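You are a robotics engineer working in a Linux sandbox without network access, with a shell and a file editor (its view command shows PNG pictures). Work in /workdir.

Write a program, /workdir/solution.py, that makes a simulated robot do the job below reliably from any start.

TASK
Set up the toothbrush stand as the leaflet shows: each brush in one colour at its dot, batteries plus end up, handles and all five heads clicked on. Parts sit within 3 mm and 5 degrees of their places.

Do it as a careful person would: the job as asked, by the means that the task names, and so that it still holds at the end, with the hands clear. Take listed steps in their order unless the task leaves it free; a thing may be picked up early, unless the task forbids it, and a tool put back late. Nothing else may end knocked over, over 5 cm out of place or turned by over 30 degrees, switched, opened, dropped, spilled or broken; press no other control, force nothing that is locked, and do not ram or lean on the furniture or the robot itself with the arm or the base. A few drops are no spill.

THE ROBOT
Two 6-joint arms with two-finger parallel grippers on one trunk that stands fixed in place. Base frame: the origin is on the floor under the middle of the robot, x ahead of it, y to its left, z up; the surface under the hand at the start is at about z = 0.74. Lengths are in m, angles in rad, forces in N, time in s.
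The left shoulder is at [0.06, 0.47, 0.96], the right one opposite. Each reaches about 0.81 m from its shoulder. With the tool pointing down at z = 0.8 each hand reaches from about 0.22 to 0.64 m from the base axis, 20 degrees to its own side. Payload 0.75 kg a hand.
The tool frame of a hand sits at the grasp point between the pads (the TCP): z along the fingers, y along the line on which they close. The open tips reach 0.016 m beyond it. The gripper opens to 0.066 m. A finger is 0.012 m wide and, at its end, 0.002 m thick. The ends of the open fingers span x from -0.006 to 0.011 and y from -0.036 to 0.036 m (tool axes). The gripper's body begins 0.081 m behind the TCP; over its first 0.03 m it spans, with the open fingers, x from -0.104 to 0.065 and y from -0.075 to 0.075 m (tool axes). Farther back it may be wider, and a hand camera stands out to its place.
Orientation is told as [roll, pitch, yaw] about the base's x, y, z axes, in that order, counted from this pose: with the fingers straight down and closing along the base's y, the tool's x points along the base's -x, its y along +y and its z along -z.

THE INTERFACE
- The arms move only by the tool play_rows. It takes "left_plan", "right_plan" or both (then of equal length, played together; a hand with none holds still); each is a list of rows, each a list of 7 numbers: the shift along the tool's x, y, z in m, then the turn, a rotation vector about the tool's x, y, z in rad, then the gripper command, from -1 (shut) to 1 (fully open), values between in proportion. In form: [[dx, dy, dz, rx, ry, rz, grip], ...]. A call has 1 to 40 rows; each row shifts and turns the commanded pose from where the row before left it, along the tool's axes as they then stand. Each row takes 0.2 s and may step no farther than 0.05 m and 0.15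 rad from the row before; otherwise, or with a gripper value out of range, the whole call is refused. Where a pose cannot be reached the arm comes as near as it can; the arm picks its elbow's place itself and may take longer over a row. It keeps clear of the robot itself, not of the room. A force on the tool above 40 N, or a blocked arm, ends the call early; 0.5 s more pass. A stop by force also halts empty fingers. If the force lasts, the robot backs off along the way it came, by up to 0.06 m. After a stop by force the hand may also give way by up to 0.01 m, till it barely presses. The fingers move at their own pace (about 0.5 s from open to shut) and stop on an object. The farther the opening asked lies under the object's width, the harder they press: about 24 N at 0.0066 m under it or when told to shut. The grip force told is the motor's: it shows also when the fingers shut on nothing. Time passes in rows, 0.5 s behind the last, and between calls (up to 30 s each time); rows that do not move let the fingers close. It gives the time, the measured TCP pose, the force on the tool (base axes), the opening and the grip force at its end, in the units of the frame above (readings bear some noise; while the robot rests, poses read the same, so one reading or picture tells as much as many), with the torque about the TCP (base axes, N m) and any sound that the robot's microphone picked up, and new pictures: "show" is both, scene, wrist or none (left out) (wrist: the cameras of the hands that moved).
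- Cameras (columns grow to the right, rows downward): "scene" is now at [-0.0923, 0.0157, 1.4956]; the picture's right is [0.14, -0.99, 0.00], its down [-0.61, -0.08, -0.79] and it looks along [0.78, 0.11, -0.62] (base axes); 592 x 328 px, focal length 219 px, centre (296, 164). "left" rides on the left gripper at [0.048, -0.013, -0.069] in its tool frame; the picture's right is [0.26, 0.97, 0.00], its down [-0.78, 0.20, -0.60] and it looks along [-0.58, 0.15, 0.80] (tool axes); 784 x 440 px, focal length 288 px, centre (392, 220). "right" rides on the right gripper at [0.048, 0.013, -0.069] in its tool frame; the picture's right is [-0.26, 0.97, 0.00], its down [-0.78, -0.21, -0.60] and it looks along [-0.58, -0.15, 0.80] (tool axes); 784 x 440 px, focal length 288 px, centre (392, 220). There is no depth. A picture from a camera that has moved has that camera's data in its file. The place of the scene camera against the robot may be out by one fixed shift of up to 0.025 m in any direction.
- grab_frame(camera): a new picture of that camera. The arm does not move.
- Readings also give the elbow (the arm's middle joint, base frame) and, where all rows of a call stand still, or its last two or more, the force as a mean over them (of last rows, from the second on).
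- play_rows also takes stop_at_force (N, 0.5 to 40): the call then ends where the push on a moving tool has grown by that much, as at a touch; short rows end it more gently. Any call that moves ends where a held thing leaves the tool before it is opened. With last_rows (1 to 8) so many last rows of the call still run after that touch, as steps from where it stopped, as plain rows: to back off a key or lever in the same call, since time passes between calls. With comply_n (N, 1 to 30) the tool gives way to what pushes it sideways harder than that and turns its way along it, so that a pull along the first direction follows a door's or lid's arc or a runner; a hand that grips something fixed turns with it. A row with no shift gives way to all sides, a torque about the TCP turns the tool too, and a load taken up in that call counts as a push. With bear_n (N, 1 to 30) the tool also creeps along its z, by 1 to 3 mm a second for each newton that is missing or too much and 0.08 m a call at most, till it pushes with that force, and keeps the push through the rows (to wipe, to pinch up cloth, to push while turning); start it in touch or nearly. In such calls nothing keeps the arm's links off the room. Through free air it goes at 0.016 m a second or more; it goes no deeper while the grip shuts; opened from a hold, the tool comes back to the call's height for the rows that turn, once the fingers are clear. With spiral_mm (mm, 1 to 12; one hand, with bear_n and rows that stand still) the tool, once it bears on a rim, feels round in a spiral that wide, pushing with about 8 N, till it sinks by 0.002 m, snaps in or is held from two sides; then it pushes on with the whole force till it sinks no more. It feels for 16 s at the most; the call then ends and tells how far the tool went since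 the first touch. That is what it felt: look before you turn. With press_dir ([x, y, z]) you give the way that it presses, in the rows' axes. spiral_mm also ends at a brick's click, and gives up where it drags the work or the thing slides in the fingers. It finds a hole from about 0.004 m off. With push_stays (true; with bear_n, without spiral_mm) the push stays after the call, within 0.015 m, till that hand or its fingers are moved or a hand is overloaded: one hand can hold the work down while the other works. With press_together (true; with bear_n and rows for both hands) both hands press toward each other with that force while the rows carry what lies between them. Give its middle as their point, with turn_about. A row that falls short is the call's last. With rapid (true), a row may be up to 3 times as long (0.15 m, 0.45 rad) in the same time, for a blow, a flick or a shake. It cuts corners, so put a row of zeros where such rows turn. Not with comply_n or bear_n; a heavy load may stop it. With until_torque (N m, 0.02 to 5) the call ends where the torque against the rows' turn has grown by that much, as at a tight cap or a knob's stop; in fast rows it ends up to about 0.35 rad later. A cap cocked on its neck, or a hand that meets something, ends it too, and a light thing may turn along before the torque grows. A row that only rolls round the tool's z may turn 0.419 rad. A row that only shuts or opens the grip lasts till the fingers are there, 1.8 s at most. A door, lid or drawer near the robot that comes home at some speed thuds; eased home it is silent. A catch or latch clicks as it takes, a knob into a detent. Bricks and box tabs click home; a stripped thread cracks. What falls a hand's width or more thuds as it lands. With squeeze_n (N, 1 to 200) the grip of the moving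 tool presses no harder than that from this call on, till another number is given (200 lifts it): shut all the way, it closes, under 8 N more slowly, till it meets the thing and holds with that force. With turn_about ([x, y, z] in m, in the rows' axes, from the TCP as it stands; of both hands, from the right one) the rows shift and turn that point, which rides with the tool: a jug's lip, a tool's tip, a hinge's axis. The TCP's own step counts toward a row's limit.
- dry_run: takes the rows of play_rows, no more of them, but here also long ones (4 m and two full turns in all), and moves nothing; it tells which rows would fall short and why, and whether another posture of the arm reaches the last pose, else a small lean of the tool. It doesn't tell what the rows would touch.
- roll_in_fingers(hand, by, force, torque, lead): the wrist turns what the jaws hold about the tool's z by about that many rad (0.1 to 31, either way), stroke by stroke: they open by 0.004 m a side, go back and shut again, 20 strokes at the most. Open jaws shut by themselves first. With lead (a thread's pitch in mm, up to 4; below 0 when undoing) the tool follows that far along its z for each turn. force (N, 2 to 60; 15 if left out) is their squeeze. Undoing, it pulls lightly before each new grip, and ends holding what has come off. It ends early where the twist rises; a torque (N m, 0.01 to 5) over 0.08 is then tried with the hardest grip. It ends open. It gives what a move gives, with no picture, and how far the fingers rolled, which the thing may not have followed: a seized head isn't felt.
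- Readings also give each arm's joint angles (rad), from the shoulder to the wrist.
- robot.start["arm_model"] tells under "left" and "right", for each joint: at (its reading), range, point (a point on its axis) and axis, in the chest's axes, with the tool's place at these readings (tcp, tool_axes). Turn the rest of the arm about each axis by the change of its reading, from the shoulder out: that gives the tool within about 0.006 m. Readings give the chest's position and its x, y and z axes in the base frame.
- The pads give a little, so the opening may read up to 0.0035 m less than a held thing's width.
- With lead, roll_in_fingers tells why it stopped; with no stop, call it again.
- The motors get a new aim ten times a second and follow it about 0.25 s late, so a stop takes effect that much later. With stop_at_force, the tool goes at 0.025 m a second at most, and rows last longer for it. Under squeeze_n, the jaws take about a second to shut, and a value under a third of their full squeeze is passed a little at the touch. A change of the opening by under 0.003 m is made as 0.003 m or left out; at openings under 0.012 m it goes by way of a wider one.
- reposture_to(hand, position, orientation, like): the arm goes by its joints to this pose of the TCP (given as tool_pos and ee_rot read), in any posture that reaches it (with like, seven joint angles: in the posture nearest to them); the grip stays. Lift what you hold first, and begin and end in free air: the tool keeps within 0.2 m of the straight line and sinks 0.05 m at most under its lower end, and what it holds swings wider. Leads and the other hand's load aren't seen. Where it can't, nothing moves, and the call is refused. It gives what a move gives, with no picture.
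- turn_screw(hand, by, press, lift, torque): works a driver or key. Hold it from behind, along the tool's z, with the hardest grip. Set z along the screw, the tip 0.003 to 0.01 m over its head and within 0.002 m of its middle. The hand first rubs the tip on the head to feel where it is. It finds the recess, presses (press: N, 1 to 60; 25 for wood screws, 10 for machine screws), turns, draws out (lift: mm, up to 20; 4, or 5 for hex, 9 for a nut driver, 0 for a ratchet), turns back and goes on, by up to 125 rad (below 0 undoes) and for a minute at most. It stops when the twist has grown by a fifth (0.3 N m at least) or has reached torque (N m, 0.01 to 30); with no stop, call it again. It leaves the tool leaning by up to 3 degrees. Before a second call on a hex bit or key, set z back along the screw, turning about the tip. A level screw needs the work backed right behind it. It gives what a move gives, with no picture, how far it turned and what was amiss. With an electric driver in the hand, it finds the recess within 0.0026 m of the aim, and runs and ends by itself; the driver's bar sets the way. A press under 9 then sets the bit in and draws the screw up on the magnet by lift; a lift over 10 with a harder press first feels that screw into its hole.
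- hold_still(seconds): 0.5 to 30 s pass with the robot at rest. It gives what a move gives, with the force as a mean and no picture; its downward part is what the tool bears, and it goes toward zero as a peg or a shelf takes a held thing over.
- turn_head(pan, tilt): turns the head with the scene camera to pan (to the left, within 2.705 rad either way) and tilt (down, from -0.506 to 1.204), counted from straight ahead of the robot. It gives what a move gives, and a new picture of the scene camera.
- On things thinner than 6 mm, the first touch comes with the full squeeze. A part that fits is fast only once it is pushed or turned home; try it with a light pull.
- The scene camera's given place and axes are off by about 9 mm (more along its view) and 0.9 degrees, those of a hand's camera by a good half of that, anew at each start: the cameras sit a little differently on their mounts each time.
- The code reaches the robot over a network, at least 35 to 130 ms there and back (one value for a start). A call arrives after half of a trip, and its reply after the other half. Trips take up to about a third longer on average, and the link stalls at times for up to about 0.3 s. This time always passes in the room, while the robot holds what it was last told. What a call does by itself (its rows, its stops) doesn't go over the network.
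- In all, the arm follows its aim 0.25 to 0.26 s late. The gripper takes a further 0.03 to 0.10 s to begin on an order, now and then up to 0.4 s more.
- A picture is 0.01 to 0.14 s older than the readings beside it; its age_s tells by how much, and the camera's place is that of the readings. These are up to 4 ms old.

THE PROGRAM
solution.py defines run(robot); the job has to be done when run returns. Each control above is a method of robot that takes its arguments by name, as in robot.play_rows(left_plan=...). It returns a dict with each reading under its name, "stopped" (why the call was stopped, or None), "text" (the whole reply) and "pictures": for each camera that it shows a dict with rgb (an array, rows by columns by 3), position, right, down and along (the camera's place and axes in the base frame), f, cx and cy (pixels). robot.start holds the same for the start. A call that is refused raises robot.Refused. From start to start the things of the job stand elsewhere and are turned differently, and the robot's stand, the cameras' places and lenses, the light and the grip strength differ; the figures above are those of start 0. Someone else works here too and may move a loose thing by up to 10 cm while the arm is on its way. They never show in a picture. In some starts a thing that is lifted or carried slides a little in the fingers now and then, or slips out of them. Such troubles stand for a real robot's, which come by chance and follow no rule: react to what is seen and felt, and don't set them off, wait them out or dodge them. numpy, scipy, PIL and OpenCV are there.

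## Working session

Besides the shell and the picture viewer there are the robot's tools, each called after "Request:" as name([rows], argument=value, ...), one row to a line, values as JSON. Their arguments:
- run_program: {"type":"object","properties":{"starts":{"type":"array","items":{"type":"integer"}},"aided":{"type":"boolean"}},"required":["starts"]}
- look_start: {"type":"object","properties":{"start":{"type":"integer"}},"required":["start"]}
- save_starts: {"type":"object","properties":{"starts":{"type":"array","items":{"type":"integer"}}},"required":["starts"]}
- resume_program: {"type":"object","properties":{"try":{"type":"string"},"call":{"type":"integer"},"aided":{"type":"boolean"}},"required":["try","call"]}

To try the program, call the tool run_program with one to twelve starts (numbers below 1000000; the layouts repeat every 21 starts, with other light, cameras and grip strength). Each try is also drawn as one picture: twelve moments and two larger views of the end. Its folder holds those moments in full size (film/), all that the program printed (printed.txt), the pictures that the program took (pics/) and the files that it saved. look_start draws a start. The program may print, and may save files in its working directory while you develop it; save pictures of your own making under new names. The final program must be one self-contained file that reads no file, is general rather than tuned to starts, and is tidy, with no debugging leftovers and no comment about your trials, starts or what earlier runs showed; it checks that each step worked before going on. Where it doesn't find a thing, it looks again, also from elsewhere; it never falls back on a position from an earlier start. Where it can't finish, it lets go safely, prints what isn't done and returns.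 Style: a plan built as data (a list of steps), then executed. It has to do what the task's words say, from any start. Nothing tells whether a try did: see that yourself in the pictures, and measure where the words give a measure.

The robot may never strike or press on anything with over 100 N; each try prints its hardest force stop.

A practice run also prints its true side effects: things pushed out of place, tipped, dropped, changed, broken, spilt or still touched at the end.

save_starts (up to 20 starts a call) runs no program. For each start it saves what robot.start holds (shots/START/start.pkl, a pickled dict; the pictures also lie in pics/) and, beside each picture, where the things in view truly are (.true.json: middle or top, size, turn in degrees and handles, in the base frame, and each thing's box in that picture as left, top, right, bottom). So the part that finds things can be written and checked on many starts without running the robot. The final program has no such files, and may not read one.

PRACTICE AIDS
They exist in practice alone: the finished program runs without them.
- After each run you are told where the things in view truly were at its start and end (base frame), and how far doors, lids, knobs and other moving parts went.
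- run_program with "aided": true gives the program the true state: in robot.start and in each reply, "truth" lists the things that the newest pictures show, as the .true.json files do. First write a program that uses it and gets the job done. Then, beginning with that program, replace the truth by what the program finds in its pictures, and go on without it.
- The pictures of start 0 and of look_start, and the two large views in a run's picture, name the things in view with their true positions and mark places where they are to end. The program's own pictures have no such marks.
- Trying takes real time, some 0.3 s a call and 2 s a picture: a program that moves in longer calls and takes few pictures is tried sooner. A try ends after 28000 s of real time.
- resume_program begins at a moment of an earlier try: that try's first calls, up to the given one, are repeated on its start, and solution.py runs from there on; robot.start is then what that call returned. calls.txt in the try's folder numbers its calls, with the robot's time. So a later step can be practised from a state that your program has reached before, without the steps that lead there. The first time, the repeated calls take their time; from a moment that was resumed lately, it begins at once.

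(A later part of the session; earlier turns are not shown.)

```bash
cd /workdir; cat src/50_hand.py src/60_world.py
```

```text
# ------------------------------------------------------------------- hands

CAMERA_MOUNT = {
    "left": frame((0.0478, -0.0128, -0.0697), turn((-0.5436, -0.4187, 1.2645))),
    "right": frame((0.0478, 0.0128, -0.0697), turn((-0.4485, -0.5825, 1.7595)))}
STIFFNESS = np.array([130.0, 210.0, 210.0, 100.0, 150.0, 50.0])
# How far a command lies from its joint when that moves down or up, in rad.
SLACK = np.array([[-3, -31, -17, -3, -8, -3], [3, -5, 1, 3, 4, 3]]) * 1e-3
FAST, GENTLE, SLOW, CREEP = 0.04, 0.015, 0.003, 0.001
READ_JOINTS = [0, 1, 3, 4, 5, 6]
WHITE = 195.0


class Stopped(Trouble):
    """The robot ended a move early."""


class Hand:
    """One arm, steered joint by joint so that friction and sag are made up for."""

    def __init__(self, robot, side):
        self.robot, self.side, self.arm = robot, side, Arm(side)
        self.reply = robot.start
        self.mount = CAMERA_MOUNT[side]
        self.white = np.ones(3) * WHITE
        self.slack = SLACK.copy()
        self.way = np.zeros(6)
        self.command = self.aim = self.reading
        self.sent, self.jaw = self.arm.tool(self.command), FULL_OPEN
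        self.parked, self.astray, self.sounds = False, True, ""
        self.drift = np.eye(4)
        self.load = self.grip = self.hold = self.width = self.match = self.open_view = None

    @property
    def reading(self):
        """The motors' angles, refined by the more finely told position of the tool."""
        angles = np.array(self.reply[self.side + "_joint angles"])[READ_JOINTS] * self.arm.sense
        rest = self.reply[self.side + "_tool_pos"] - self.arm.tool(angles)[:3, 3]
        return angles + np.linalg.lstsq(self.arm.jacobian(angles)[:3], rest, rcond=0.05)[0]

    @property
    def joints(self):
        return self.reading + self.arm.offsets

    @property
    def tool(self):
        """Where the tool is."""
        return self.arm.tool(self.joints)

    @property
    def goal(self):
        """Where the tool was last sent."""
        return self.arm.tool(self.aim + self.arm.offsets)

    @property
    def opening(self):
        return self.reply[self.side + "_opening"]

    def lag(self):
        """What a command needs beyond its aim, given the way each joint last went."""
        return self.slack.mean(0) + self.way * (self.slack[1] - self.slack[0]) / 2

    def row(self, tool):
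        """The row that takes the commanded pose to another, as finely as the robot reads it."""
        step = invert(self.sent) @ tool
        shift = np.round(step[:3, 3], 4)
        rotation = np.round(turn_vector(step[:3, :3]) / DEG, 2) * DEG
        self.sent = self.sent @ frame(shift, turn(rotation))
        return [*shift.tolist(), *rotation.tolist(), float(2 * self.jaw / FULL_OPEN - 1)]

    def play(self, commands, **options):
        """Sends joint commands as rows."""
        rows = []
        for command in commands:
            pieces = int(np.abs(command - self.command).sum() / 0.05) + 1
            tools = [self.arm.tool(end) for end in np.linspace(self.command, command, pieces + 1)]
            for tool, following in zip(tools[1:-1], tools[2:]):
                ahead = step_between(self.sent, following)
                if length(ahead[:3]) > 0.048 or length(ahead[3:]) > 0.145:
                    rows.append(self.row(tool))
            rows.append(self.row(tools[-1]))
            self.command = command
        for first in range(0, len(rows), 40):
            self.reply = self.robot.play_rows(**{self.side + "_plan": rows[first:first + 40]},
                                              **options)
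            self.sounds += str(self.reply.get("heard", ""))
            if self.reply["stopped"] or "out of reach" in self.reply["text"]:
                self.command = self.aim = self.reading
                self.sent, self.way = self.arm.tool(self.command), np.zeros(6)
                self.astray, self.parked = True, False
                raise Stopped(f"the {self.side} hand was stopped:"
                              f" {self.reply['stopped'] or 'out of reach'}")

    def commands(self, path, pace):
        """Joint commands that take the arm through true joint angles at a pace a row."""
        path = np.vstack([self.aim, np.array(path) - self.arm.offsets])
        tools = [self.arm.tool(joints) for joints in path]
        steps = np.array([step_between(a, b) for a, b in zip(tools, tools[1:])])
        run = np.cumsum(np.r_[0, np.maximum(length(steps[:, :3]), 0.33 * length(steps[:, 3:]))
                              + 1e-9])
        marks = np.linspace(0, run[-1], int(run[-1] / pace) + 2)[1:]
        commands, anchor = [], self.aim
        for self.aim in np.array([np.interp(marks, run, column) for column in path.T]).T:
            moved = self.aim - anchor
            turned = (np.abs(moved) > 0.0015) | (moved * self.way > 0)
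            self.way = np.where(turned, np.sign(moved), self.way)
            anchor = np.where(turned, self.aim, anchor)
            commands.append(self.aim + self.lag())
        self.parked = False
        return commands

    def line(self, start, end, stride=0.01):
        """Joint angles along a straight move of the tool."""
        step = step_between(start, end)
        shares = np.linspace(0, 1, int(length(step * [1, 1, 1, 0.2, 0.2, 0.2]) / stride) + 2)
        joints = self.arm.joints(np.array([nudged(start, share * step) for share in shares[1:]]))
        return np.clip(joints, *(JOINT_RANGE + self.arm.offsets))

    def slide(self, tool, pace=GENTLE):
        commands = self.commands(self.line(self.goal, tool), pace)
        self.play(commands + commands[-1:])

    def learn(self, gain):
        """Mends the slack of each joint's present way by how far it missed its aim."""
        change = gain * np.clip(self.aim - self.reading, -0.012, 0.012)
        slack = self.slack + change * (0.75 + 0.25 * np.outer((-1, 1), self.way))
        self.slack = np.clip(slack, SLACK - 0.03, SLACK + 0.03)

    def settle(self, tool, way=-Z, tolerance=0.8 * MM, tries=3):
        """Comes to a pose along a way, every joint ending on a known side of its slack."""
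        goal = self.arm.joints(tool)
        rate = np.linalg.solve(self.arm.jacobian(goal), np.r_[way, 0, 0, 0])
        sign = np.where(np.abs(rate) < 0.15, 1, np.sign(rate))
        back = goal - sign * np.maximum(np.abs(rate) * 0.01, 0.008)
        for number in range(tries):
            commands = self.commands([back], GENTLE)
            commands += commands[-1:] + self.commands([goal], CREEP)
            self.play(commands + commands[-1:])
            miss = self.tool[:3, 3] - tool[:3, 3]
            if length(miss) > 0.025:
                raise Trouble(f"the {self.side} hand did not get to where it was sent")
            self.learn(0.8 / (1 + 0.7 * number))
            if length(np.cross(miss, way)) < tolerance and abs(miss @ way) < 2.5 * MM:
                break

    def ease(self, command, rows):
        """Changes the command evenly over some rows, and waits for the arm."""
        self.play([*np.linspace(self.command, command, rows + 1)[1:], command])

    def surplus(self, force):
        """What a command needs beyond its aim for the tool to push with a force."""
        return self.arm.jacobian(self.aim + self.arm.offsets)[:3].T @ force / STIFFNESS

    def push(self, tool, force):
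        """Heads for a pose near by, with a force on top of the arm's own pull."""
        self.commands(self.line(self.goal, tool), SLOW)
        extra = self.surplus(force)
        self.way = np.where(np.abs(extra) > 0.015, np.sign(extra), self.way)
        self.ease(self.aim + self.lag() + extra, 3)

    def haul(self, path):
        """Drags something heavy through joint angles, bearing a little of its weight."""
        commands = []
        for joints in path:
            way = unit((self.arm.tool(joints) - self.goal)[:3, 3])
            commands += [command + self.surplus(6 * way + 4 * Z)
                         for command in self.commands([joints], 0.005)]
        self.play(commands + commands[-1:] * 2)
        for force in (10, 14):
            rest = (self.goal - self.tool)[:3, 3] * [1, 1, 0]
            if rest @ way > 0.005:
                self.ease(self.aim + self.lag() + self.surplus(force * unit(rest) + 4 * Z), 6)

    def relax(self):
        """Stops pushing, without moving."""
        self.aim, self.way = self.reading, np.zeros(6)
        end = self.aim + self.lag()
        self.ease(end, 2 + int(length(end - self.command) / 0.02))

    def set_jaw(self, opening, squeeze=200):
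        self.jaw = min(opening, FULL_OPEN)
        self.play([self.command] * (3 if opening else 6), squeeze_n=squeeze)

    def reposture(self, joints):
        """Goes to true joint angles in free air, and makes the command known again."""
        aim = joints - self.arm.offsets
        tool, like = self.arm.tool(aim), np.insert(aim * self.arm.sense, 2, 0)
        angles = Rotation.from_matrix(tool[:3, :3] @ POINTING_DOWN).as_euler("xyz")
        self.reply = self.robot.reposture_to(hand=self.side, position=tool[:3, 3].tolist(),
                                             orientation=angles.tolist(), like=like.tolist())
        self.command, self.aim, self.sent, self.way = aim, aim, tool, np.zeros(6)
        if self.astray:
            self.slack, self.astray = SLACK.copy(), False

    def limbs(self, joints):
        """Balls in the base frame for the gripper and the forearm."""
        tool, pivots, _ = self.arm.chain(joints)
        balls = gripper_balls(self.opening)
        return np.vstack([np.c_[carry(tool, balls[:, :3]), balls[:, 3]],
                          np.c_[np.linspace(pivots[2], pivots[3], 8), np.full(8, 0.04)]])

    def look(self):
        picture = self.robot.grab_frame(camera=self.side)["pictures"][self.side]
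        return self.view(picture, self.reading, self.opening)

    def view(self, picture, reading, opening):
        view = View(picture, self.camera(reading), self.white)
        view.hand, view.reading, view.opening = self, reading, opening
        view.tool = self.arm.tool(reading + self.arm.offsets)
        view.hide_fingers(view.tool, opening)
        if opening > 0.9 * FULL_OPEN:
            self.open_view = view
        return view

    def camera(self, reading):
        return self.arm.tool(reading + self.arm.offsets) @ self.mount


# ------------------------------------------------------------- calibration

def loosened(information, noise):
    """An information matrix with a further covariance of noise on top."""
    return np.linalg.solve(np.eye(len(noise)) + information @ noise, information)


class Calibration:
    """Finds joint offsets and camera mounts from sightings of the resting stand."""

    SPREAD = np.r_[[0.04] * 6, [4 * MM] * 3, [0.5 * DEG] * 3]
    READING_NOISE = 0.001

    def __init__(self, hands):
        self.hands = hands
        self.errors = np.zeros((len(hands), 12))
        self.places, self.sightings, self.mounts = [], [], []

    def new_place(self, pose):
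        self.places.append(np.r_[pose[:2, 3], yaw_of(pose)])

    @property
    def place(self):
        x, y, yaw = self.places[-1]
        return level(x, y, TABLE, yaw)

    @staticmethod
    def slopes(hand, joints, point):
        """How a pose seen at a point is nudged by each of a hand's twelve errors."""
        tool, pivots, axes = hand.arm.chain(joints)
        pivots = np.vstack([pivots, [(tool @ hand.mount)[:3, 3]] * 3])
        axes = np.vstack([axes, tool[:3, :3].T])
        turns = np.vstack([np.cross(axes, point - pivots).T, axes.T])
        return np.c_[turns[:, :6], np.vstack([tool[:3, :3], np.zeros((3, 3))]), turns[:, 6:]]

    def note(self, view, found):
        slopes = self.slopes(view.hand, view.reading + view.hand.arm.offsets, found.pose[:3, 3])
        noise = (slopes[:, :6] @ slopes[:, :6].T * self.READING_NOISE ** 2
                 + np.linalg.inv(doubt(0.2, 0.04)))
        self.sightings.append((view.hand, view.reading, len(self.places) - 1,
                               invert(view.pose) @ found.pose, loosened(found.information, noise)))

    def note_fingers(self, hand, views):
        """Takes in where a camera sits, from the fingers in the mean of its pictures."""
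        mean = dict(views[0].picture, rgb=sum(view.raw / len(views) for view in views))
        fingers = Thing("fingers", "fingers", fingertips(views[0].opening), "finger", np.eye(4))
        found = fit(fingers, [View(mean, hand.mount, hand.white)], doubt(5, 0.7), 30)
        if found.match > 0.55:
            lever = np.eye(6)
            lever[:3, 3:] = np.cross(np.eye(3), hand.mount[:3, 3])
            weight = loosened(found.information, np.linalg.inv(doubt(0.2, 0.3)))
            errors = step_between(CAMERA_MOUNT[hand.side], invert(found.pose) @ hand.mount)
            self.mounts.append((self.hands.index(hand), errors, lever.T @ weight @ lever))

    def add(self, view, found):
        self.note(view, found)
        self.solve()

    def solve(self):
        for _ in range(4):
            self.improve()

    def improve(self):
        size = self.errors.size
        normal = np.diag(np.r_[np.tile(self.SPREAD ** -2.0, len(self.hands)),
                               np.ones(3 * len(self.places))])
        pull = -normal @ np.r_[self.errors.ravel(), np.zeros(3 * len(self.places))]
        for number, errors, weight in self.mounts:
            span = slice(12 * number + 6, 12 * number + 12)
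            normal[span, span] += weight
            pull[span] += weight @ (errors - self.errors[number, 6:])
        self.misses = []
        for hand, reading, place, seen, weight in self.sightings:
            x, y, yaw = self.places[place]
            pose = hand.camera(reading) @ seen
            miss = step_between(pose, level(x, y, TABLE, yaw))
            slopes = np.zeros((6, len(pull)))
            first = 12 * self.hands.index(hand)
            slopes[:, first:first + 12] = self.slopes(hand, reading + hand.arm.offsets, pose[:3, 3])
            slopes[[0, 1, 5], size + 3 * place + np.arange(3)] = -1
            self.misses.append(miss @ weight @ miss)
            weight = weight / (1 + self.misses[-1] / 20)
            normal += slopes.T @ weight @ slopes
            pull += slopes.T @ weight @ miss
        change = np.linalg.solve(normal, pull)
        self.errors += change[:size].reshape(self.errors.shape)
        self.places = list(self.places + change[size:].reshape(-1, 3))
        for hand, errors in zip(self.hands, self.errors):
            hand.arm.offsets = errors[:6].copy()
            hand.mount = nudged(CAMERA_MOUNT[hand.side], errors[6:])

    def telling(self, hand, tools, point, count):
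        """Those of the tool poses whose views together tell most about the errors."""
        slopes = [np.c_[self.slopes(hand, hand.arm.joints(tool), point), np.eye(6)[:, [0, 1, 5]]]
                  for tool in tools]
        gains = np.array([slope.T @ doubt(1.5, 0.3) @ slope for slope in slopes])
        known, chosen = np.diag(np.r_[self.SPREAD ** -2.0, 1, 1, 1]), []
        for _ in range(min(count, len(tools))):
            worth = np.linalg.slogdet(known + gains)[1]
            worth[chosen] = -np.inf
            chosen.append(int(worth.argmax()))
            known = known + gains[chosen[-1]]
        return tools[chosen]


# ------------------------------------------------------------ the workplace

CRUISE = 0.135


def kit():
    parts = []
    for colour in COLOURS:
        parts += [Thing(f"{colour} case", "case", case_shape(colour), colour),
                  Thing(f"{colour} handle", "handle", handle_shape(colour), colour),
                  Thing(f"{colour} ring", "ring", ring_shape(colour), colour)]
    parts += [Thing("tube", "tube", TUBE, "red"), Thing("cup", "cup", CUP, "yellow"),
              Thing("hood", "hood", HOOD, "clear")]
    parts += [Thing("battery", "battery", BATTERY, "red") for _ in range(3)]
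    return parts + [Thing("head", "head", HEAD, "white") for _ in range(5)]


class Workplace:
    """What stands where, and how the hands get about in it."""

    def __init__(self, robot):
        self.robot = robot
        self.hands = [Hand(robot, "left"), Hand(robot, "right")]
        self.stand = Thing("stand", "stand", STAND, "white")
        self.leaflet = Thing("leaflet", "leaflet", LEAFLET, "white")
        self.handle_board = Thing("handle board", "board", HANDLE_BOARD, "wood")
        self.peg_board = Thing("peg board", "board", PEG_BOARD, "wood")
        self.fixtures = [self.stand, self.leaflet, self.handle_board, self.peg_board]
        self.parts = kit()
        for part in self.parts:
            part.carrier = {"handle": self.handle_board, "ring": self.peg_board,
                            "head": self.peg_board}.get(part.kind)
        for head, peg in zip(self.parts[-len(HEAD_PEGS):], HEAD_PEGS):
            head.seat = peg

    def riders(self, carrier):
        return [part for part in self.parts if part.carrier is carrier and part.seat is not None]

    def put(self, thing, pose):
        """Puts a thing on the map, with all that rides on it."""
        thing.pose = pose
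        for rider in self.riders(thing):
            rider.pose = None if pose is None else pose @ rider.seat

    def seat(self, part, pose):
        """Notes that a part is on the stand."""
        part.pose, part.carrier, part.seat = pose, self.stand, invert(self.stand.pose) @ pose

    def things(self, *without):
        """Everything whose place is known and that no hand holds."""
        without = [*without, *(hand.load for hand in self.hands)]
        return [thing for thing in self.fixtures + self.parts
                if thing.pose is not None and thing not in without]

    @staticmethod
    def clearance(tools, balls, things, table=True):
        """For each tool pose, the least gap (up to 3 cm) from balls in its frame."""
        centres = tools[:, :3, :3] @ balls[:, :3].T + tools[:, :3, 3:]
        centres, radii = centres.swapaxes(0, 1).reshape(3, -1), np.tile(balls[:, 3], len(tools))
        gaps = centres[2] - (TABLE if table else 0)
        for thing in things:
            skin, near = carry(thing.pose, thing.shape.skin).T, slice(None)
            for axis in (2, 1, 0):
                low, high = skin[axis].min(), skin[axis].max()
                close = np.abs(centres[axis, near] - (low + high) / 2) - radii[near]
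                close = np.flatnonzero(close < (high - low) / 2 + 0.03)
                near = close if axis == 2 else near[close]
            if len(near):
                gaps[near] = np.minimum(gaps[near], thing.distance(centres[:, near].T))
        return np.minimum((gaps - radii).reshape(len(tools), len(balls)).min(1), 0.03)

    @staticmethod
    def bulk(hand):
        """Balls for a hand's gripper and for what it holds."""
        balls = gripper_balls(hand.opening)
        if hand.load:
            skin = carry(hand.hold, hand.load.shape.skin[::5])
            balls = np.vstack([balls, np.c_[skin, np.zeros(len(skin))]])
        return balls

    def route(self, hand, tool):
        """Joint paths up, across and down to a pose, no higher than is needed."""
        ends, balls, things = np.array([hand.goal, tool]), self.bulk(hand), self.things()
        tight = self.clearance(ends, balls, things) - MM
        lowest = [(carry(end, balls[:, :3])[:, 2] - balls[:, 3]).min() for end in ends]
        short = length(ends[0, :3, 3] - ends[1, :3, 3]) < 0.03
        for height in np.arange(TABLE + (0 if short else CRUISE), TABLE + 0.34, 0.02):
            up, down = (hand.line(end, shifted(end, Z * max(0, height - low)))
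                        for end, low in zip(ends, lowest))
            across = np.linspace(up[-1], down[-1], int(np.abs(down[-1] - up[-1]).max() / 0.04) + 2)
            tools = np.array([hand.arm.tool(joints) for joints in across])
            away = length(tools[:, None, :3, 3] - ends[:, :3, 3])
            if np.all(self.clearance(tools, balls, things)
                      > np.minimum((tight + 0.3 * away).min(1), 0.022)):
                break
        return up, across, [*down[::-1], hand.arm.joints(tool)]

    def partner(self, hand):
        return self.hands[1 - self.hands.index(hand)]

    def elbow_room(self, hand, path):
        """The least gap to the other arm along a joint path."""
        theirs = self.partner(hand).limbs(self.partner(hand).joints)
        return min((cdist(ours[:, :3], theirs[:, :3]) - ours[:, 3:] - theirs[:, 3]).min()
                   for ours in map(hand.limbs, path))

    def move(self, hand, tool):
        paths = zip(self.route(hand, tool), (GENTLE, FAST, GENTLE))
        hand.play([command for path, pace in paths for command in hand.commands(path, pace)])

    def travel(self, hand, tool):
        """Moves a hand through free air, with the other one out of the way."""
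        self.park(self.partner(hand))
        if hand.astray:
            self.park(hand)
        self.move(hand, tool)

    def park(self, hand, directly=False):
        if not hand.parked:
            rest = tool_pose((0.33, 0.55 * hand.arm.sign, 1.04), 0.3 * hand.arm.sign, 0)
            if not directly:
                self.move(hand, rest)
            hand.reposture(hand.arm.joints(rest))
            hand.parked = True

    def viewpoints(self, hand, point, distances, floor=TABLE + 0.16, swings=range(-90, 91, 15),
                   tilts=range(-12, 37, 12)):
        """Free tool poses from which the camera sees a point below the fingertips."""
        bearing = np.arctan2(*(point - hand.arm.shoulder)[1::-1])
        sight = turn(Y * -15 * DEG) @ Z
        tools = np.array([tool_pose(point, bearing + swing * DEG, tilt * DEG)
                          @ frame(-hand.mount[:3, 3] - distance * sight)
                          for distance in distances for swing in swings for tilt in tilts])
        tools = tools[(hand.arm.leeway(tools) > 0.05) & (tools[:, 2, 3] > floor)]
        return tools[self.clearance(tools, gripper_balls(FULL_OPEN), self.things()) > 0.029]

    def look_from(self, hand, tool):
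        self.travel(hand, tool)
        hand.jaw = hand.jaw if hand.load else FULL_OPEN
        hand.play([hand.command] * 2)
        return hand.look()
```

```bash
cd /workdir; cat src/65_eyes.py src/70_grasps.py
```

```text
# ---------------------------------------------------------- finding things

ROUND = ("case", "battery", "ring", "cup")
SLIM = ("battery", "handle", "head")
RESTING = doubt((6, 6, 2), (0.4, 0.4, 12))
# Height of the patch of colour by which a part is first noticed.
PATCH_HEIGHT = {"battery": 35 * MM, "handle": 12 * MM, "tube": 68 * MM, "head": 30 * MM}
AROUND = np.array([X, Y, -X, -Y]) * 7 * MM


def patch_of(part):
    return Z * PATCH_HEIGHT.get(part.kind, part.shape.middle[2])


def resting_poses(part, fallen):
    """Poses about the origin in which a part can rest: upright, or else fallen over."""
    if not fallen:
        yaws = [0] if part.kind in ROUND else range(0, 360 if part.kind != "hood" else 180, 30)
        return [level(0, 0, 0, yaw * DEG) for yaw in yaws]
    rolls = {"hood": (0, 90), "head": (90, 180, 270), "handle": (0, 90, 180, 270)}
    poses, skin = [], part.shape.skin - part.shape.middle
    for roll in rolls.get(part.kind, (0,)):
        leans = [turn(X * pitch * DEG) @ turn(Z * roll * DEG) for pitch in range(80, 101)]
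        lean = max(leans, key=lambda rotation: (skin @ rotation[2]).min())
        poses += [frame(rotation=turn(Z * yaw * DEG) @ lean) for yaw in range(0, 360, 20)]
    poses.append(frame(rotation=turn(X * np.pi)))
    return [shifted(pose, -Z * (part.shape.skin @ pose[2, :3]).min()) for pose in poses]


class Eyes:
    """Keeps the workplace's map true to the pictures."""

    def __init__(self, place):
        self.place = place
        self.calibration = Calibration(place.hands)

    def first_glance(self):
        """Places stand and leaflet roughly, from the head's camera."""
        place = self.place
        picture = place.robot.turn_head(pan=0.0, tilt=0.8)["pictures"]["scene"]
        axes = np.array([picture["right"], picture["down"], picture["along"]]).T
        view = View(picture, frame(picture["position"], Rotation.from_matrix(axes).as_matrix()),
                    np.ones(3) * WHITE)
        ground = Ground((0.1, 0.9), (-0.55, 0.6), 0.008)
        white = ground.evidence([view], "white", TABLE + 0.02)
        _, x, y, yaw = ground.best_place([(white, slab_pattern(STAND, 0.035))],
                                         np.arange(0, 180, 4) * DEG, 0.24)
        place.stand.pose = level(x, y, TABLE, yaw)
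        self.find_leaflet([view])

    def find_leaflet(self, views):
        def foot_line(points):
            across, back = np.abs(points[..., 0]), points[..., 1]
            return ((across < 0.21) * (np.abs(back - 0.07) < 0.07) * 1.0
                    - (across < 0.21) * (np.abs(back + 0.02) < 0.02) * 2.0
                    - (np.abs(across - 0.27) < 0.04) * (np.abs(back) < 0.03))

        ground = Ground((0.45, 1.15), (-0.7, 0.8), 0.008)
        white = ground.evidence(views, "white", TABLE)
        white[self.place.stand.distance(ground.at(TABLE)) < 0.035] = -1
        _, x, y, yaw = ground.best_place([(white, foot_line)], np.arange(-135, -44, 3) * DEG, 0.32)
        self.place.leaflet.pose = level(x, y, TABLE, yaw)

    def spot_stand(self, view, shift, swing, flips=(0,)):
        """Fits the stand in a view, within about a shift and a swing of where it was."""
        stand, top = self.place.stand, TABLE + STAND_TOP * MM
        ground = Ground(*(stand.pose[:2, 3:] + np.array([-1, 1]) * (shift + 0.22)), 0.004)
        layers = [(ground.evidence([view], "white", top), slab_pattern(STAND))] * 3
        layers += [(np.maximum(ground.evidence([view], colour, top), 0),
                    spot_pattern(SOCKET_X[colour] * MM, -29 * MM, 6 * MM)) for colour in COLOURS]
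        yaws = yaw_of(stand.pose) + np.arange(-swing, swing + DEG, 3 * DEG)
        fits = []
        for flip in flips:
            _, x, y, yaw = ground.best_place(layers, yaws + flip, 0.22)
            fits += [fit(stand.at(level(x, y, TABLE, yaw)), [view], doubt(20, 4), reach,
                         self.place.things(stand)) for reach in (12, 24)]
        fits = [found for found in fits if found.match > 0.6 and found.agreeing(COLOURS) > 0.6]
        return max(fits, key=lambda found: found.match, default=None)

    @staticmethod
    def balance(view, pose):
        """Takes the stand's top for the camera's white."""
        points = carry(pose, np.array([(x, y, STAND_TOP) for x in range(-180, 181, 3)
                                       for y in range(-39, 40, 3)]) * MM)
        rgb = sample(view.raw, view.pixels(points[view.shows(points)])).astype(float)
        lit = rgb[(rgb.max(1) < CLIPPED) & (rgb.min(1) > 0.45 * np.median(rgb))]
        if len(lit) > 60:
            tint = np.median(lit / lit.mean(1, keepdims=True), axis=0)
            brightness = np.percentile((rgb / tint).max(1), 70)
            view.hand.white += 0.5 * (tint * brightness - view.hand.white)

    def calibrate(self):
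        """Looks at the stand from many postures of both arms; gives the views."""
        place, calibration, views = self.place, self.calibration, []
        for hand in place.hands:
            tools = place.viewpoints(hand, place.stand.middle, (0.23, 0.28, 0.33))
            tools = list(calibration.telling(hand, tools, place.stand.middle, 10))
            while tools:
                nearest = np.abs(hand.arm.joints(np.array(tools)) - hand.joints).max(1).argmin()
                views.append(place.look_from(hand, tools.pop(nearest)))
                found = self.spot_stand(views[-1], 0.05, 12 * DEG, (0, np.pi))
                if found:
                    if not calibration.places:
                        calibration.new_place(found.pose)
                    calibration.add(views[-1], found)
                    self.balance(views[-1], found.pose)
                    place.stand.pose = calibration.place
            calibration.note_fingers(hand, [view for view in views if view.hand is hand])
        if len(calibration.sightings) < 6:
            raise Trouble("the stand was not found")
        for reach in (14, 7, 4):
            calibration.solve()
            place.stand.pose, calibration.sightings = calibration.place, []
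            views = [view.hand.view(view.picture, view.reading, view.opening) for view in views]
            for view in views:
                found = fit(place.stand, [view], doubt(reach / 2, reach / 12), reach)
                if found.match > 0.6:
                    calibration.note(view, found)
        calibration.solve()
        place.stand.pose = calibration.place
        return [view.hand.view(view.picture, view.reading, view.opening) for view in views]

    def views_of(self, thing, views, count=3):
        """The views that show a thing best."""
        others = self.place.things(thing)
        near = [view for view in views if view.shows(thing.middle[None])[0]]

        def cost(view):
            end_on = angle_between(view.eye - thing.middle, thing.pose[:3, 2]) < 20 * DEG
            return length(view.eye - thing.middle) * (1 + (end_on and thing.kind in SLIM))

        return sorted(sorted(near, key=cost)[:2 * count], key=lambda view: cost(view)
                      / (0.05 + Outline(view, thing, others).share))[:count]

    def confirm(self, thing, views, prior=RESTING):
        """Fits a thing to its best views; gives how well they bear it out, and its pose."""
        near, things = self.views_of(thing, views), self.place.things()
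        if not near:
            return 0, thing.pose
        pose = fit(thing, near, prior, 8, things).pose
        fits = [fit(thing.at(pose), [view], doubt(2.5, 1), 5, things) for view in near]
        merits = [found.merit(thing) for found in fits]
        counts = np.array([found.count for found in fits])
        return merits @ counts / (counts.sum() + 10), pose

    def table(self, cell, around=None, radius=0.17):
        """A map of what the hands can reach, or of the part of it around a point."""
        ground = Ground((0.18, 0.85), (-0.72, 0.8), cell)
        ground.open = np.min([length(ground.xy - hand.arm.shoulder[:2])
                              for hand in self.place.hands], axis=0) < 0.82
        if around is not None:
            ground.open &= length(ground.xy - around[:2]) < radius
        if self.place.leaflet.pose is not None:
            across, back, _ = localise(self.place.leaflet.pose, ground.at(TABLE)).transpose(2, 0, 1)
            ground.open &= (back < 0.01) | (np.abs(across) > 0.2)
        return ground

    def chart_table(self, views):
        """Notes the rectangle of the table's top."""
        ground = Ground((0.1, 0.7), (-0.9, 0.95), 0.01)
        top = ground.evidence(views, "table", TABLE) > 0.3
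        top = cv2.morphologyEx(top.astype(np.uint8), cv2.MORPH_OPEN, disc(2))
        _, labels, stats, _ = cv2.connectedComponentsWithStats(
            cv2.morphologyEx(top, cv2.MORPH_CLOSE, disc(3)))
        top = labels == 1 + stats[1:, 4].argmax()
        self.table_top = cv2.convexHull(ground.xy[top].astype(np.float32))

    def on_table(self, ground):
        return np.array([[cv2.pointPolygonTest(self.table_top, point, True) > 0.05
                          for point in row] for row in ground.xy.tolist()])

    def refind_stand(self):
        """Finds the stand after it was slid, with both cameras."""
        place, calibration, fresh = self.place, self.calibration, True
        for hand in sorted(place.hands, key=lambda hand: hand.parked):
            tools = place.viewpoints(hand, place.stand.middle, (0.22, 0.27))
            for tool in calibration.telling(hand, tools, place.stand.middle, 2):
                view = place.look_from(hand, tool)
                found = self.spot_stand(view, 0.05, (30 if fresh else 6) * DEG)
                if found:
                    if fresh:
                        calibration.new_place(found.pose)
                    calibration.add(view, found)
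                    place.put(place.stand, calibration.place)
                    fresh = False
        if fresh:
            raise Trouble("the stand was not found")

    def finds(self, thing, where):
        """Looks for a thing that is not where it was: nearby first, then everywhere."""
        thing.carrier = thing.seat = None
        self.place.put(thing, None)
        return self.survey([], [thing], where) or self.survey([], [thing])

    def search(self, thing, where):
        if thing is self.place.stand:
            self.refind_stand()
        elif not self.finds(thing, where):
            raise DeadEnd(f"the {thing.name} was not found")

    def find_board(self, board, seats, views, around):
        """Finds a board by its wood and its filled seats, and the coloured parts in those."""
        place, ground = self.place, self.table(0.004, around, 0.26)
        wood = ground.evidence(views, "wood", TABLE + board.shape.height) * ground.open
        for other in place.things(board):
            wood[other.distance(ground.at(TABLE + 0.01)) < 0] = -1
        parts = [part for part in place.parts if part.carrier is board]
        fresh = [part for part in parts if part.seat is None]

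        def spots(points):
            away = np.min([length(points[..., :2] - seat[:2, 3]) for seat in seats], axis=0)
            return (away < 0.028) * 0.25 - (away < 0.012) * 1.25

        layers = [(wood, slab_pattern(board.shape))] * 2 + [(wood, spots)] * bool(fresh)
        score, x, y, yaw = ground.best_place(layers, np.arange(0, 360, 3) * DEG, 0.15)
        if score < 0.3:
            return

        def sign(part, pose):
            return evidence(views, part.colour, carry(pose, patch_of(part) + AROUND)).sum()

        def signs(pose):
            return sum(max(sign(part, pose @ seat) for seat in
                           (seats if part in fresh else [part.seat])) for part in parts)

        pose = max((level(x, y, TABLE, yaw + quarter * np.pi / 2) for quarter in
                    range(0, 4, 1 if board is place.handle_board else 2)), key=signs)
        place.put(board, self.confirm(board.at(pose), views, doubt((3, 3, 1), (0.2, 0.2, 2)))[1])
        for part in fresh:
            seat = max(seats, key=lambda seat: sign(part, board.pose @ seat))
            part.merit = self.confirm(part.at(board.pose @ seat), views,
                                      doubt((4, 4, 1), (0.2, 0.2, 2)))[0]
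            if part.merit > 0.25:
                part.seat, part.pose = seat, board.pose @ seat

    def floor(self, points):
        """Height of the table, or of a board or the stand, under points."""
        heights = np.full(points.shape[:-1], TABLE)
        for thing in self.place.things():
            if thing.kind in ("board", "stand"):
                heights[thing.distance(points * [1, 1, 0] + Z * (TABLE + MM)) < 0] += thing.shape.height
        return heights

    def hunches(self, colour, height, views, around):
        """Unexplained points, at a height over the floor, that show a colour from all sides."""
        ground = self.table(0.004, around)
        points = ground.at(self.floor(ground.at(TABLE)) + height)
        signs = np.full(ground.open.shape, -1, np.float32)
        views = [copy.copy(view) for view in views]
        for view in views:
            known = np.zeros_like(view.free)
            for thing in self.place.things():
                if thing.colour == colour and thing.kind != "stand":
                    view.hull(carry(thing.pose, thing.shape.skin), known)
            view.free = view.free & (1 - cv2.dilate(known, disc(4)))
        signs[ground.open] = evidence(views, colour, points[ground.open])
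        likely = signs > -0.6
        for thing in self.place.things():
            signs[likely] -= 2 * (thing.distance(points[likely]) < 0.005)
        signs = cv2.GaussianBlur(np.maximum(signs, -1), (0, 0), 1)
        for _ in range(4):
            peak = np.unravel_index(signs.argmax(), signs.shape)
            if signs[peak] < -0.5:
                return
            away = length(points - points[peak])
            weights = np.maximum(signs - signs[peak] + 0.3, 0) * (away < 0.04)
            yield np.tensordot(weights, points, 2) / weights.sum()
            signs[away < 0.025] = -1

    def find_part(self, part, views, around=None):
        """Looks for a part, upright or fallen, wherever its colour shows."""
        best, things = (0.33 if part.kind == "battery" else 0.42, None), self.place.things()
        for fallen in (False, True):
            poses = resting_poses(part, fallen)
            prior = doubt((8, 8, 2), (3, 3, 15)) if fallen else RESTING
            for point in self.hunches(part.colour, carry(poses[0], patch_of(part))[2], views, around):
                guesses = [part.at(shifted(pose, (point - carry(pose, patch_of(part))) * [1, 1, 0]
                                           + Z * self.floor(point))) for pose in poses]
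                near = self.views_of(guesses[0], views, 2)
                fits = [fit(guess, near, prior, 8, things) for guess in guesses if near]
                for rough in sorted(fits, key=lambda found: -found.match)[:3]:
                    merit, pose = self.confirm(part.at(rough.pose), views, prior)
                    merit -= 0.12 * (1 - pose[2, 2])
                    if merit > best[0] and all(thing.distance(part.at(pose).middle) > 0
                                               for thing in things):
                        best = (merit, pose)
                if best[0] > 0.62:
                    break
            if best[0] > 0.62:
                break
        part.merit, part.pose = best
        if part.pose is not None:
            part.carrier = None
        if part.kind == "tube" and part.pose is not None:
            self.read_tube(part, views)

    def read_tube(self, tube, views):
        """Turns the tube's pose so that its print lies on the front."""
        print_area = np.array([(x, -9, z) for x in range(-6, 7) for z in range(52, 72)]) * MM
        sides = []
        for pose in (tube.pose, tube.pose @ level(0, 0, 0, np.pi)):
            points, inks = carry(pose, print_area), []
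            for view in views:
                if (angle_between(view.eye - tube.middle, -pose[:3, 1]) < 65 * DEG
                        and length(view.eye - tube.middle) < 0.45 and view.shows(points).all()
                        and not hidden(points[::37], view.eye, self.place.things(tube)).any()):
                    rgb = view.colours(view.pixels(points))
                    inks.append(np.std(rgb[:, 1] / (rgb[:, 0] + 0.02)))
            sides.append((np.median(inks) if inks else 0.045, pose))
        tube.inks = [side[0] for side in sides]
        tube.pose = max(sides, key=lambda side: side[0])[1]

    def interpret(self, views, wanted, around, last_round):
        """Finds what it can of the wanted things."""
        place = self.place
        for board, seats in ((place.handle_board, HANDLE_HOLES), (place.peg_board, RING_POSTS)):
            if any(thing.pose is None and board in (thing, thing.carrier) for thing in wanted):
                self.find_board(board, seats, views, around)
        for part in wanted:
            if part.pose is None and part in place.parts and (last_round or not part.carrier):
                self.find_part(part, views, around)

    def survey(self, views, wanted, around=None):
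        """Looks over the table, more closely each round, till the wanted things are found."""
        place, views = self.place, list(views)
        grid = Ground((0.27, 0.82), (-0.66, 0.76), 0.03).xy.reshape(-1, 2)
        cells = np.c_[grid, np.full(len(grid), TABLE + 0.03)]
        cells = cells[np.min([length(grid - hand.arm.shoulder[:2]) for hand in place.hands], 0) < 0.8]
        if around is not None:
            cells = cells[length(cells[:, :2] - around[:2]) < 0.16]
        spots = cells[np.all(np.round(cells[:, :2] / 0.03) % (4 if around is None else 2) == 0, 1)]

        def seen(view, limit):
            return (view.shows(cells) & (length(cells - view.eye) < limit)
                    & ~hidden(cells, view.eye, place.things()))

        for limit, times in ((0.42, 1), (0.36, 2), (0.30, 3)):
            options = []
            for hand in place.hands:
                probe = copy.copy(hand.open_view)
                for spot in spots:
                    for tool in place.viewpoints(hand, spot, [limit - 0.1], swings=(-50, 0, 50)):
                        probe.pose = tool @ hand.mount
                        options.append((hand, tool, seen(probe, limit)))
            count = sum(seen(view, limit).astype(int) for view in views) + np.zeros(len(cells))
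            chosen = []
            while options:
                gains = [(shown & (count < times)).sum() for _, _, shown in options]
                if max(gains) < 4:
                    break
                chosen.append(options.pop(int(np.argmax(gains))))
                count += chosen[-1][2]
            for hand, tool, _ in sorted(chosen, key=lambda o: (o[0].parked, o[0].side, o[1][1, 3])):
                views.append(place.look_from(hand, tool))
            if around is None:
                self.find_leaflet(views)
                self.chart_table(views)
            self.interpret(views[::-1], wanted, around, times == 3)
            if all(thing.pose is not None for thing in wanted):
                return True
        return False



# ---------------------------------------------------------- choosing grasps

PINCH = np.array([3.7, 0, 10]) * MM
FINGERTIP = np.array([3.7, 0, 15.7]) * MM
TILTS = np.array([-45, -30, -15, 0, 8, 16, 24, 32, 40, 48, 56]) * DEG
AZIMUTHS = np.arange(0, 360, 10) * DEG
JAW_MARGIN = 5 * MM


@dataclass
class Grip:
    """Where to pinch a part, in mm and degrees.

    A flat place takes the tool at an azimuth, or half a turn from that.  A grip that
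    is askew by up to some angle, and short of the part's axis, only serves to fetch it.
    """
    height: float
    width: float
    azimuth: float = None
    askew: float = 0
    short: float = 0


# The grips of each kind, best first.
GRIPS = {"case": [Grip(30, 26)],
         "battery": [Grip(47, 14.3), Grip(30, 14.3)],
         "handle": [Grip(68, 24)],
         "ring": [Grip(7.7, 21.6)],
         "head": [Grip(22, 12.9), Grip(36, 9.7), Grip(48, 7.8)],
         "hood": [Grip(70, 40, 90), Grip(74, 56, 90, askew=30, short=12)],
         "tube": [Grip(98, 10, 0), Grip(32, 28)],
         "cup": [Grip(64, 55.9), Grip(74, 56.8)]}
RELAY = {"head": 3.0, "ring": 1.0, "tube": 0.1}
SQUEEZE = {"hood": 12, "tube": 10, "cup": 10}


@dataclass
class Move:
    """One hand takes a part by a grasp (the tool in the part's frame) to a pose."""
    hand: Hand
    grasp: np.ndarray
    grip: Grip
    goal: np.ndarray
    cost: float

    @property
    def width(self):
        return self.grip.width * MM


def stand_off(part, grasp):
    """How far the tool backs out along its fingers to be well clear of the part."""
    skin = localise(grasp, part.shape.skin)
    between = np.abs(skin[:, 0] - PINCH[0]) < 0.03
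    return 0.028 - skin[between, 2].min(initial=0)


class Grasps:
    """Rates all ways to hold a part, by hand, grip, tilt and azimuth."""

    def __init__(self, place, part):
        self.place, self.part, self.grips = place, part, GRIPS[part.kind]
        self.tools = np.array([[[
            level(0, 0, 0, azimuth) @ tool_pose((-grip.short * MM, 0, grip.height * MM), 0, tilt)
            @ frame(-PINCH) for azimuth in AZIMUTHS] for tilt in TILTS] for grip in self.grips])
        self.own = np.zeros(self.tools.shape[:3])
        for number, grip in enumerate(self.grips):
            gaps = place.clearance(self.tools[number].reshape(-1, 4, 4),
                                   gripper_balls(grip.width * MM), [part.at(np.eye(4))], table=False)
            fits = gaps.reshape(len(TILTS), -1) > -1.5 * MM
            awkward = 0.3 * number + ((TILTS - 16 * DEG) / (50 * DEG)) ** 2 + 0.5 * (TILTS < 0)
            self.own[number] = awkward[:, None]
            if grip.azimuth is not None:
                skew = np.abs(wrap(AZIMUTHS / DEG - grip.azimuth, 180))
                fits &= skew < grip.askew + 1
                self.own[number] += skew / 30
            if part.kind in ("ring", "head", "cup"):
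                self.own[number] += 1.5 * ramp(TILTS, 30 * DEG, 50 * DEG)[:, None]
            if part.kind == "head":
                self.own[number] += 0.5 * ramp(-np.sin(AZIMUTHS), 0.6, 0.9)
            self.own[number][~fits] = np.inf

    def costs(self, pose, things, exact=False):
        """What it costs to have the part in a pose, for every way to hold it."""
        costs = np.full((2, *self.own.shape), np.inf)
        things = [thing for thing in things
                  if length(thing.middle - pose[:3, 3]) < thing.shape.radius + 0.3]
        for side, hand in enumerate(self.place.hands):
            for number, grip in enumerate(self.grips):
                tools = pose @ self.tools[number]
                leeway = np.minimum(hand.arm.leeway(tools.reshape(-1, 4, 4)),
                                    hand.arm.leeway(shifted(tools, Z * 0.04).reshape(-1, 4, 4)))
                leeway = leeway.reshape(tools.shape[:2])
                live = (leeway > 0.03) & np.isfinite(self.own[number])
                if not live.any() or (exact and grip.askew):
                    continue
                tools, balls = tools[live], gripper_balls(grip.width * MM + 2 * JAW_MARGIN)
                gaps = self.place.clearance(tools, balls, things)
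                for shift in [*(Z * np.array([[0.02], [0.045], [0.075]])),
                              *(-tools[:, :3, 2] * np.array([[[0.02]], [[0.045]]]))]:
                    free = gaps > 0
                    gaps[free] = np.minimum(gaps[free], self.place.clearance(
                        shifted(tools, shift)[free], balls, things))
                cost = (2.5 * ramp(gaps, 12 * MM, 0) ** 2 + 1.5 * ramp(leeway[live], 0.3, 0) ** 2
                        + self.own[number][live])
                costs[side, number][live] = np.where(gaps > 0.5 * MM, cost, np.inf)
        return costs

    def join(self, starts, ends, goal, turns):
        """The cheapest move between two cost tables, the goal turned by any of some steps."""
        totals = np.array([starts + np.roll(ends, -steps, axis=-1) for steps in turns])
        choice, side, *way = np.unravel_index(totals.argmin(), totals.shape)
        return Move(self.place.hands[side], self.tools[tuple(way)], self.grips[way[0]],
                    goal @ level(0, 0, 0, AZIMUTHS[turns[choice]]), totals.min())

    def turns(self):
        """The azimuth steps by which the part may be turned without a difference."""
        count = len(AZIMUTHS)
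        return (range(count) if self.part.kind in ROUND
                else (0, count // 2) if self.part.kind == "hood" else (0,))

    def plan(self, goal, spots):
        """The moves that bring the part to a goal: directly, or by way of one of the spots."""
        things, anyhow = self.place.things(self.part), range(len(AZIMUTHS))
        starts, ends = self.costs(self.part.pose, things), self.costs(goal, things, True)
        best = [self.join(starts, ends, goal, self.turns())]
        for spot in spots if best[0].cost > 4 else ():
            middles = self.costs(spot, things)
            for steps in (0,) if self.part.kind in ROUND else anyhow:
                there = np.roll(middles, -steps, axis=-1)
                moves = [self.join(starts, there, spot @ level(0, 0, 0, AZIMUTHS[steps]),
                                   anyhow if self.part.kind in ROUND else (0,)),
                         self.join(there, ends, goal, self.turns())]
                if sum(move.cost for move in moves) + 1 < sum(move.cost for move in best):
                    best = moves
        return best
```

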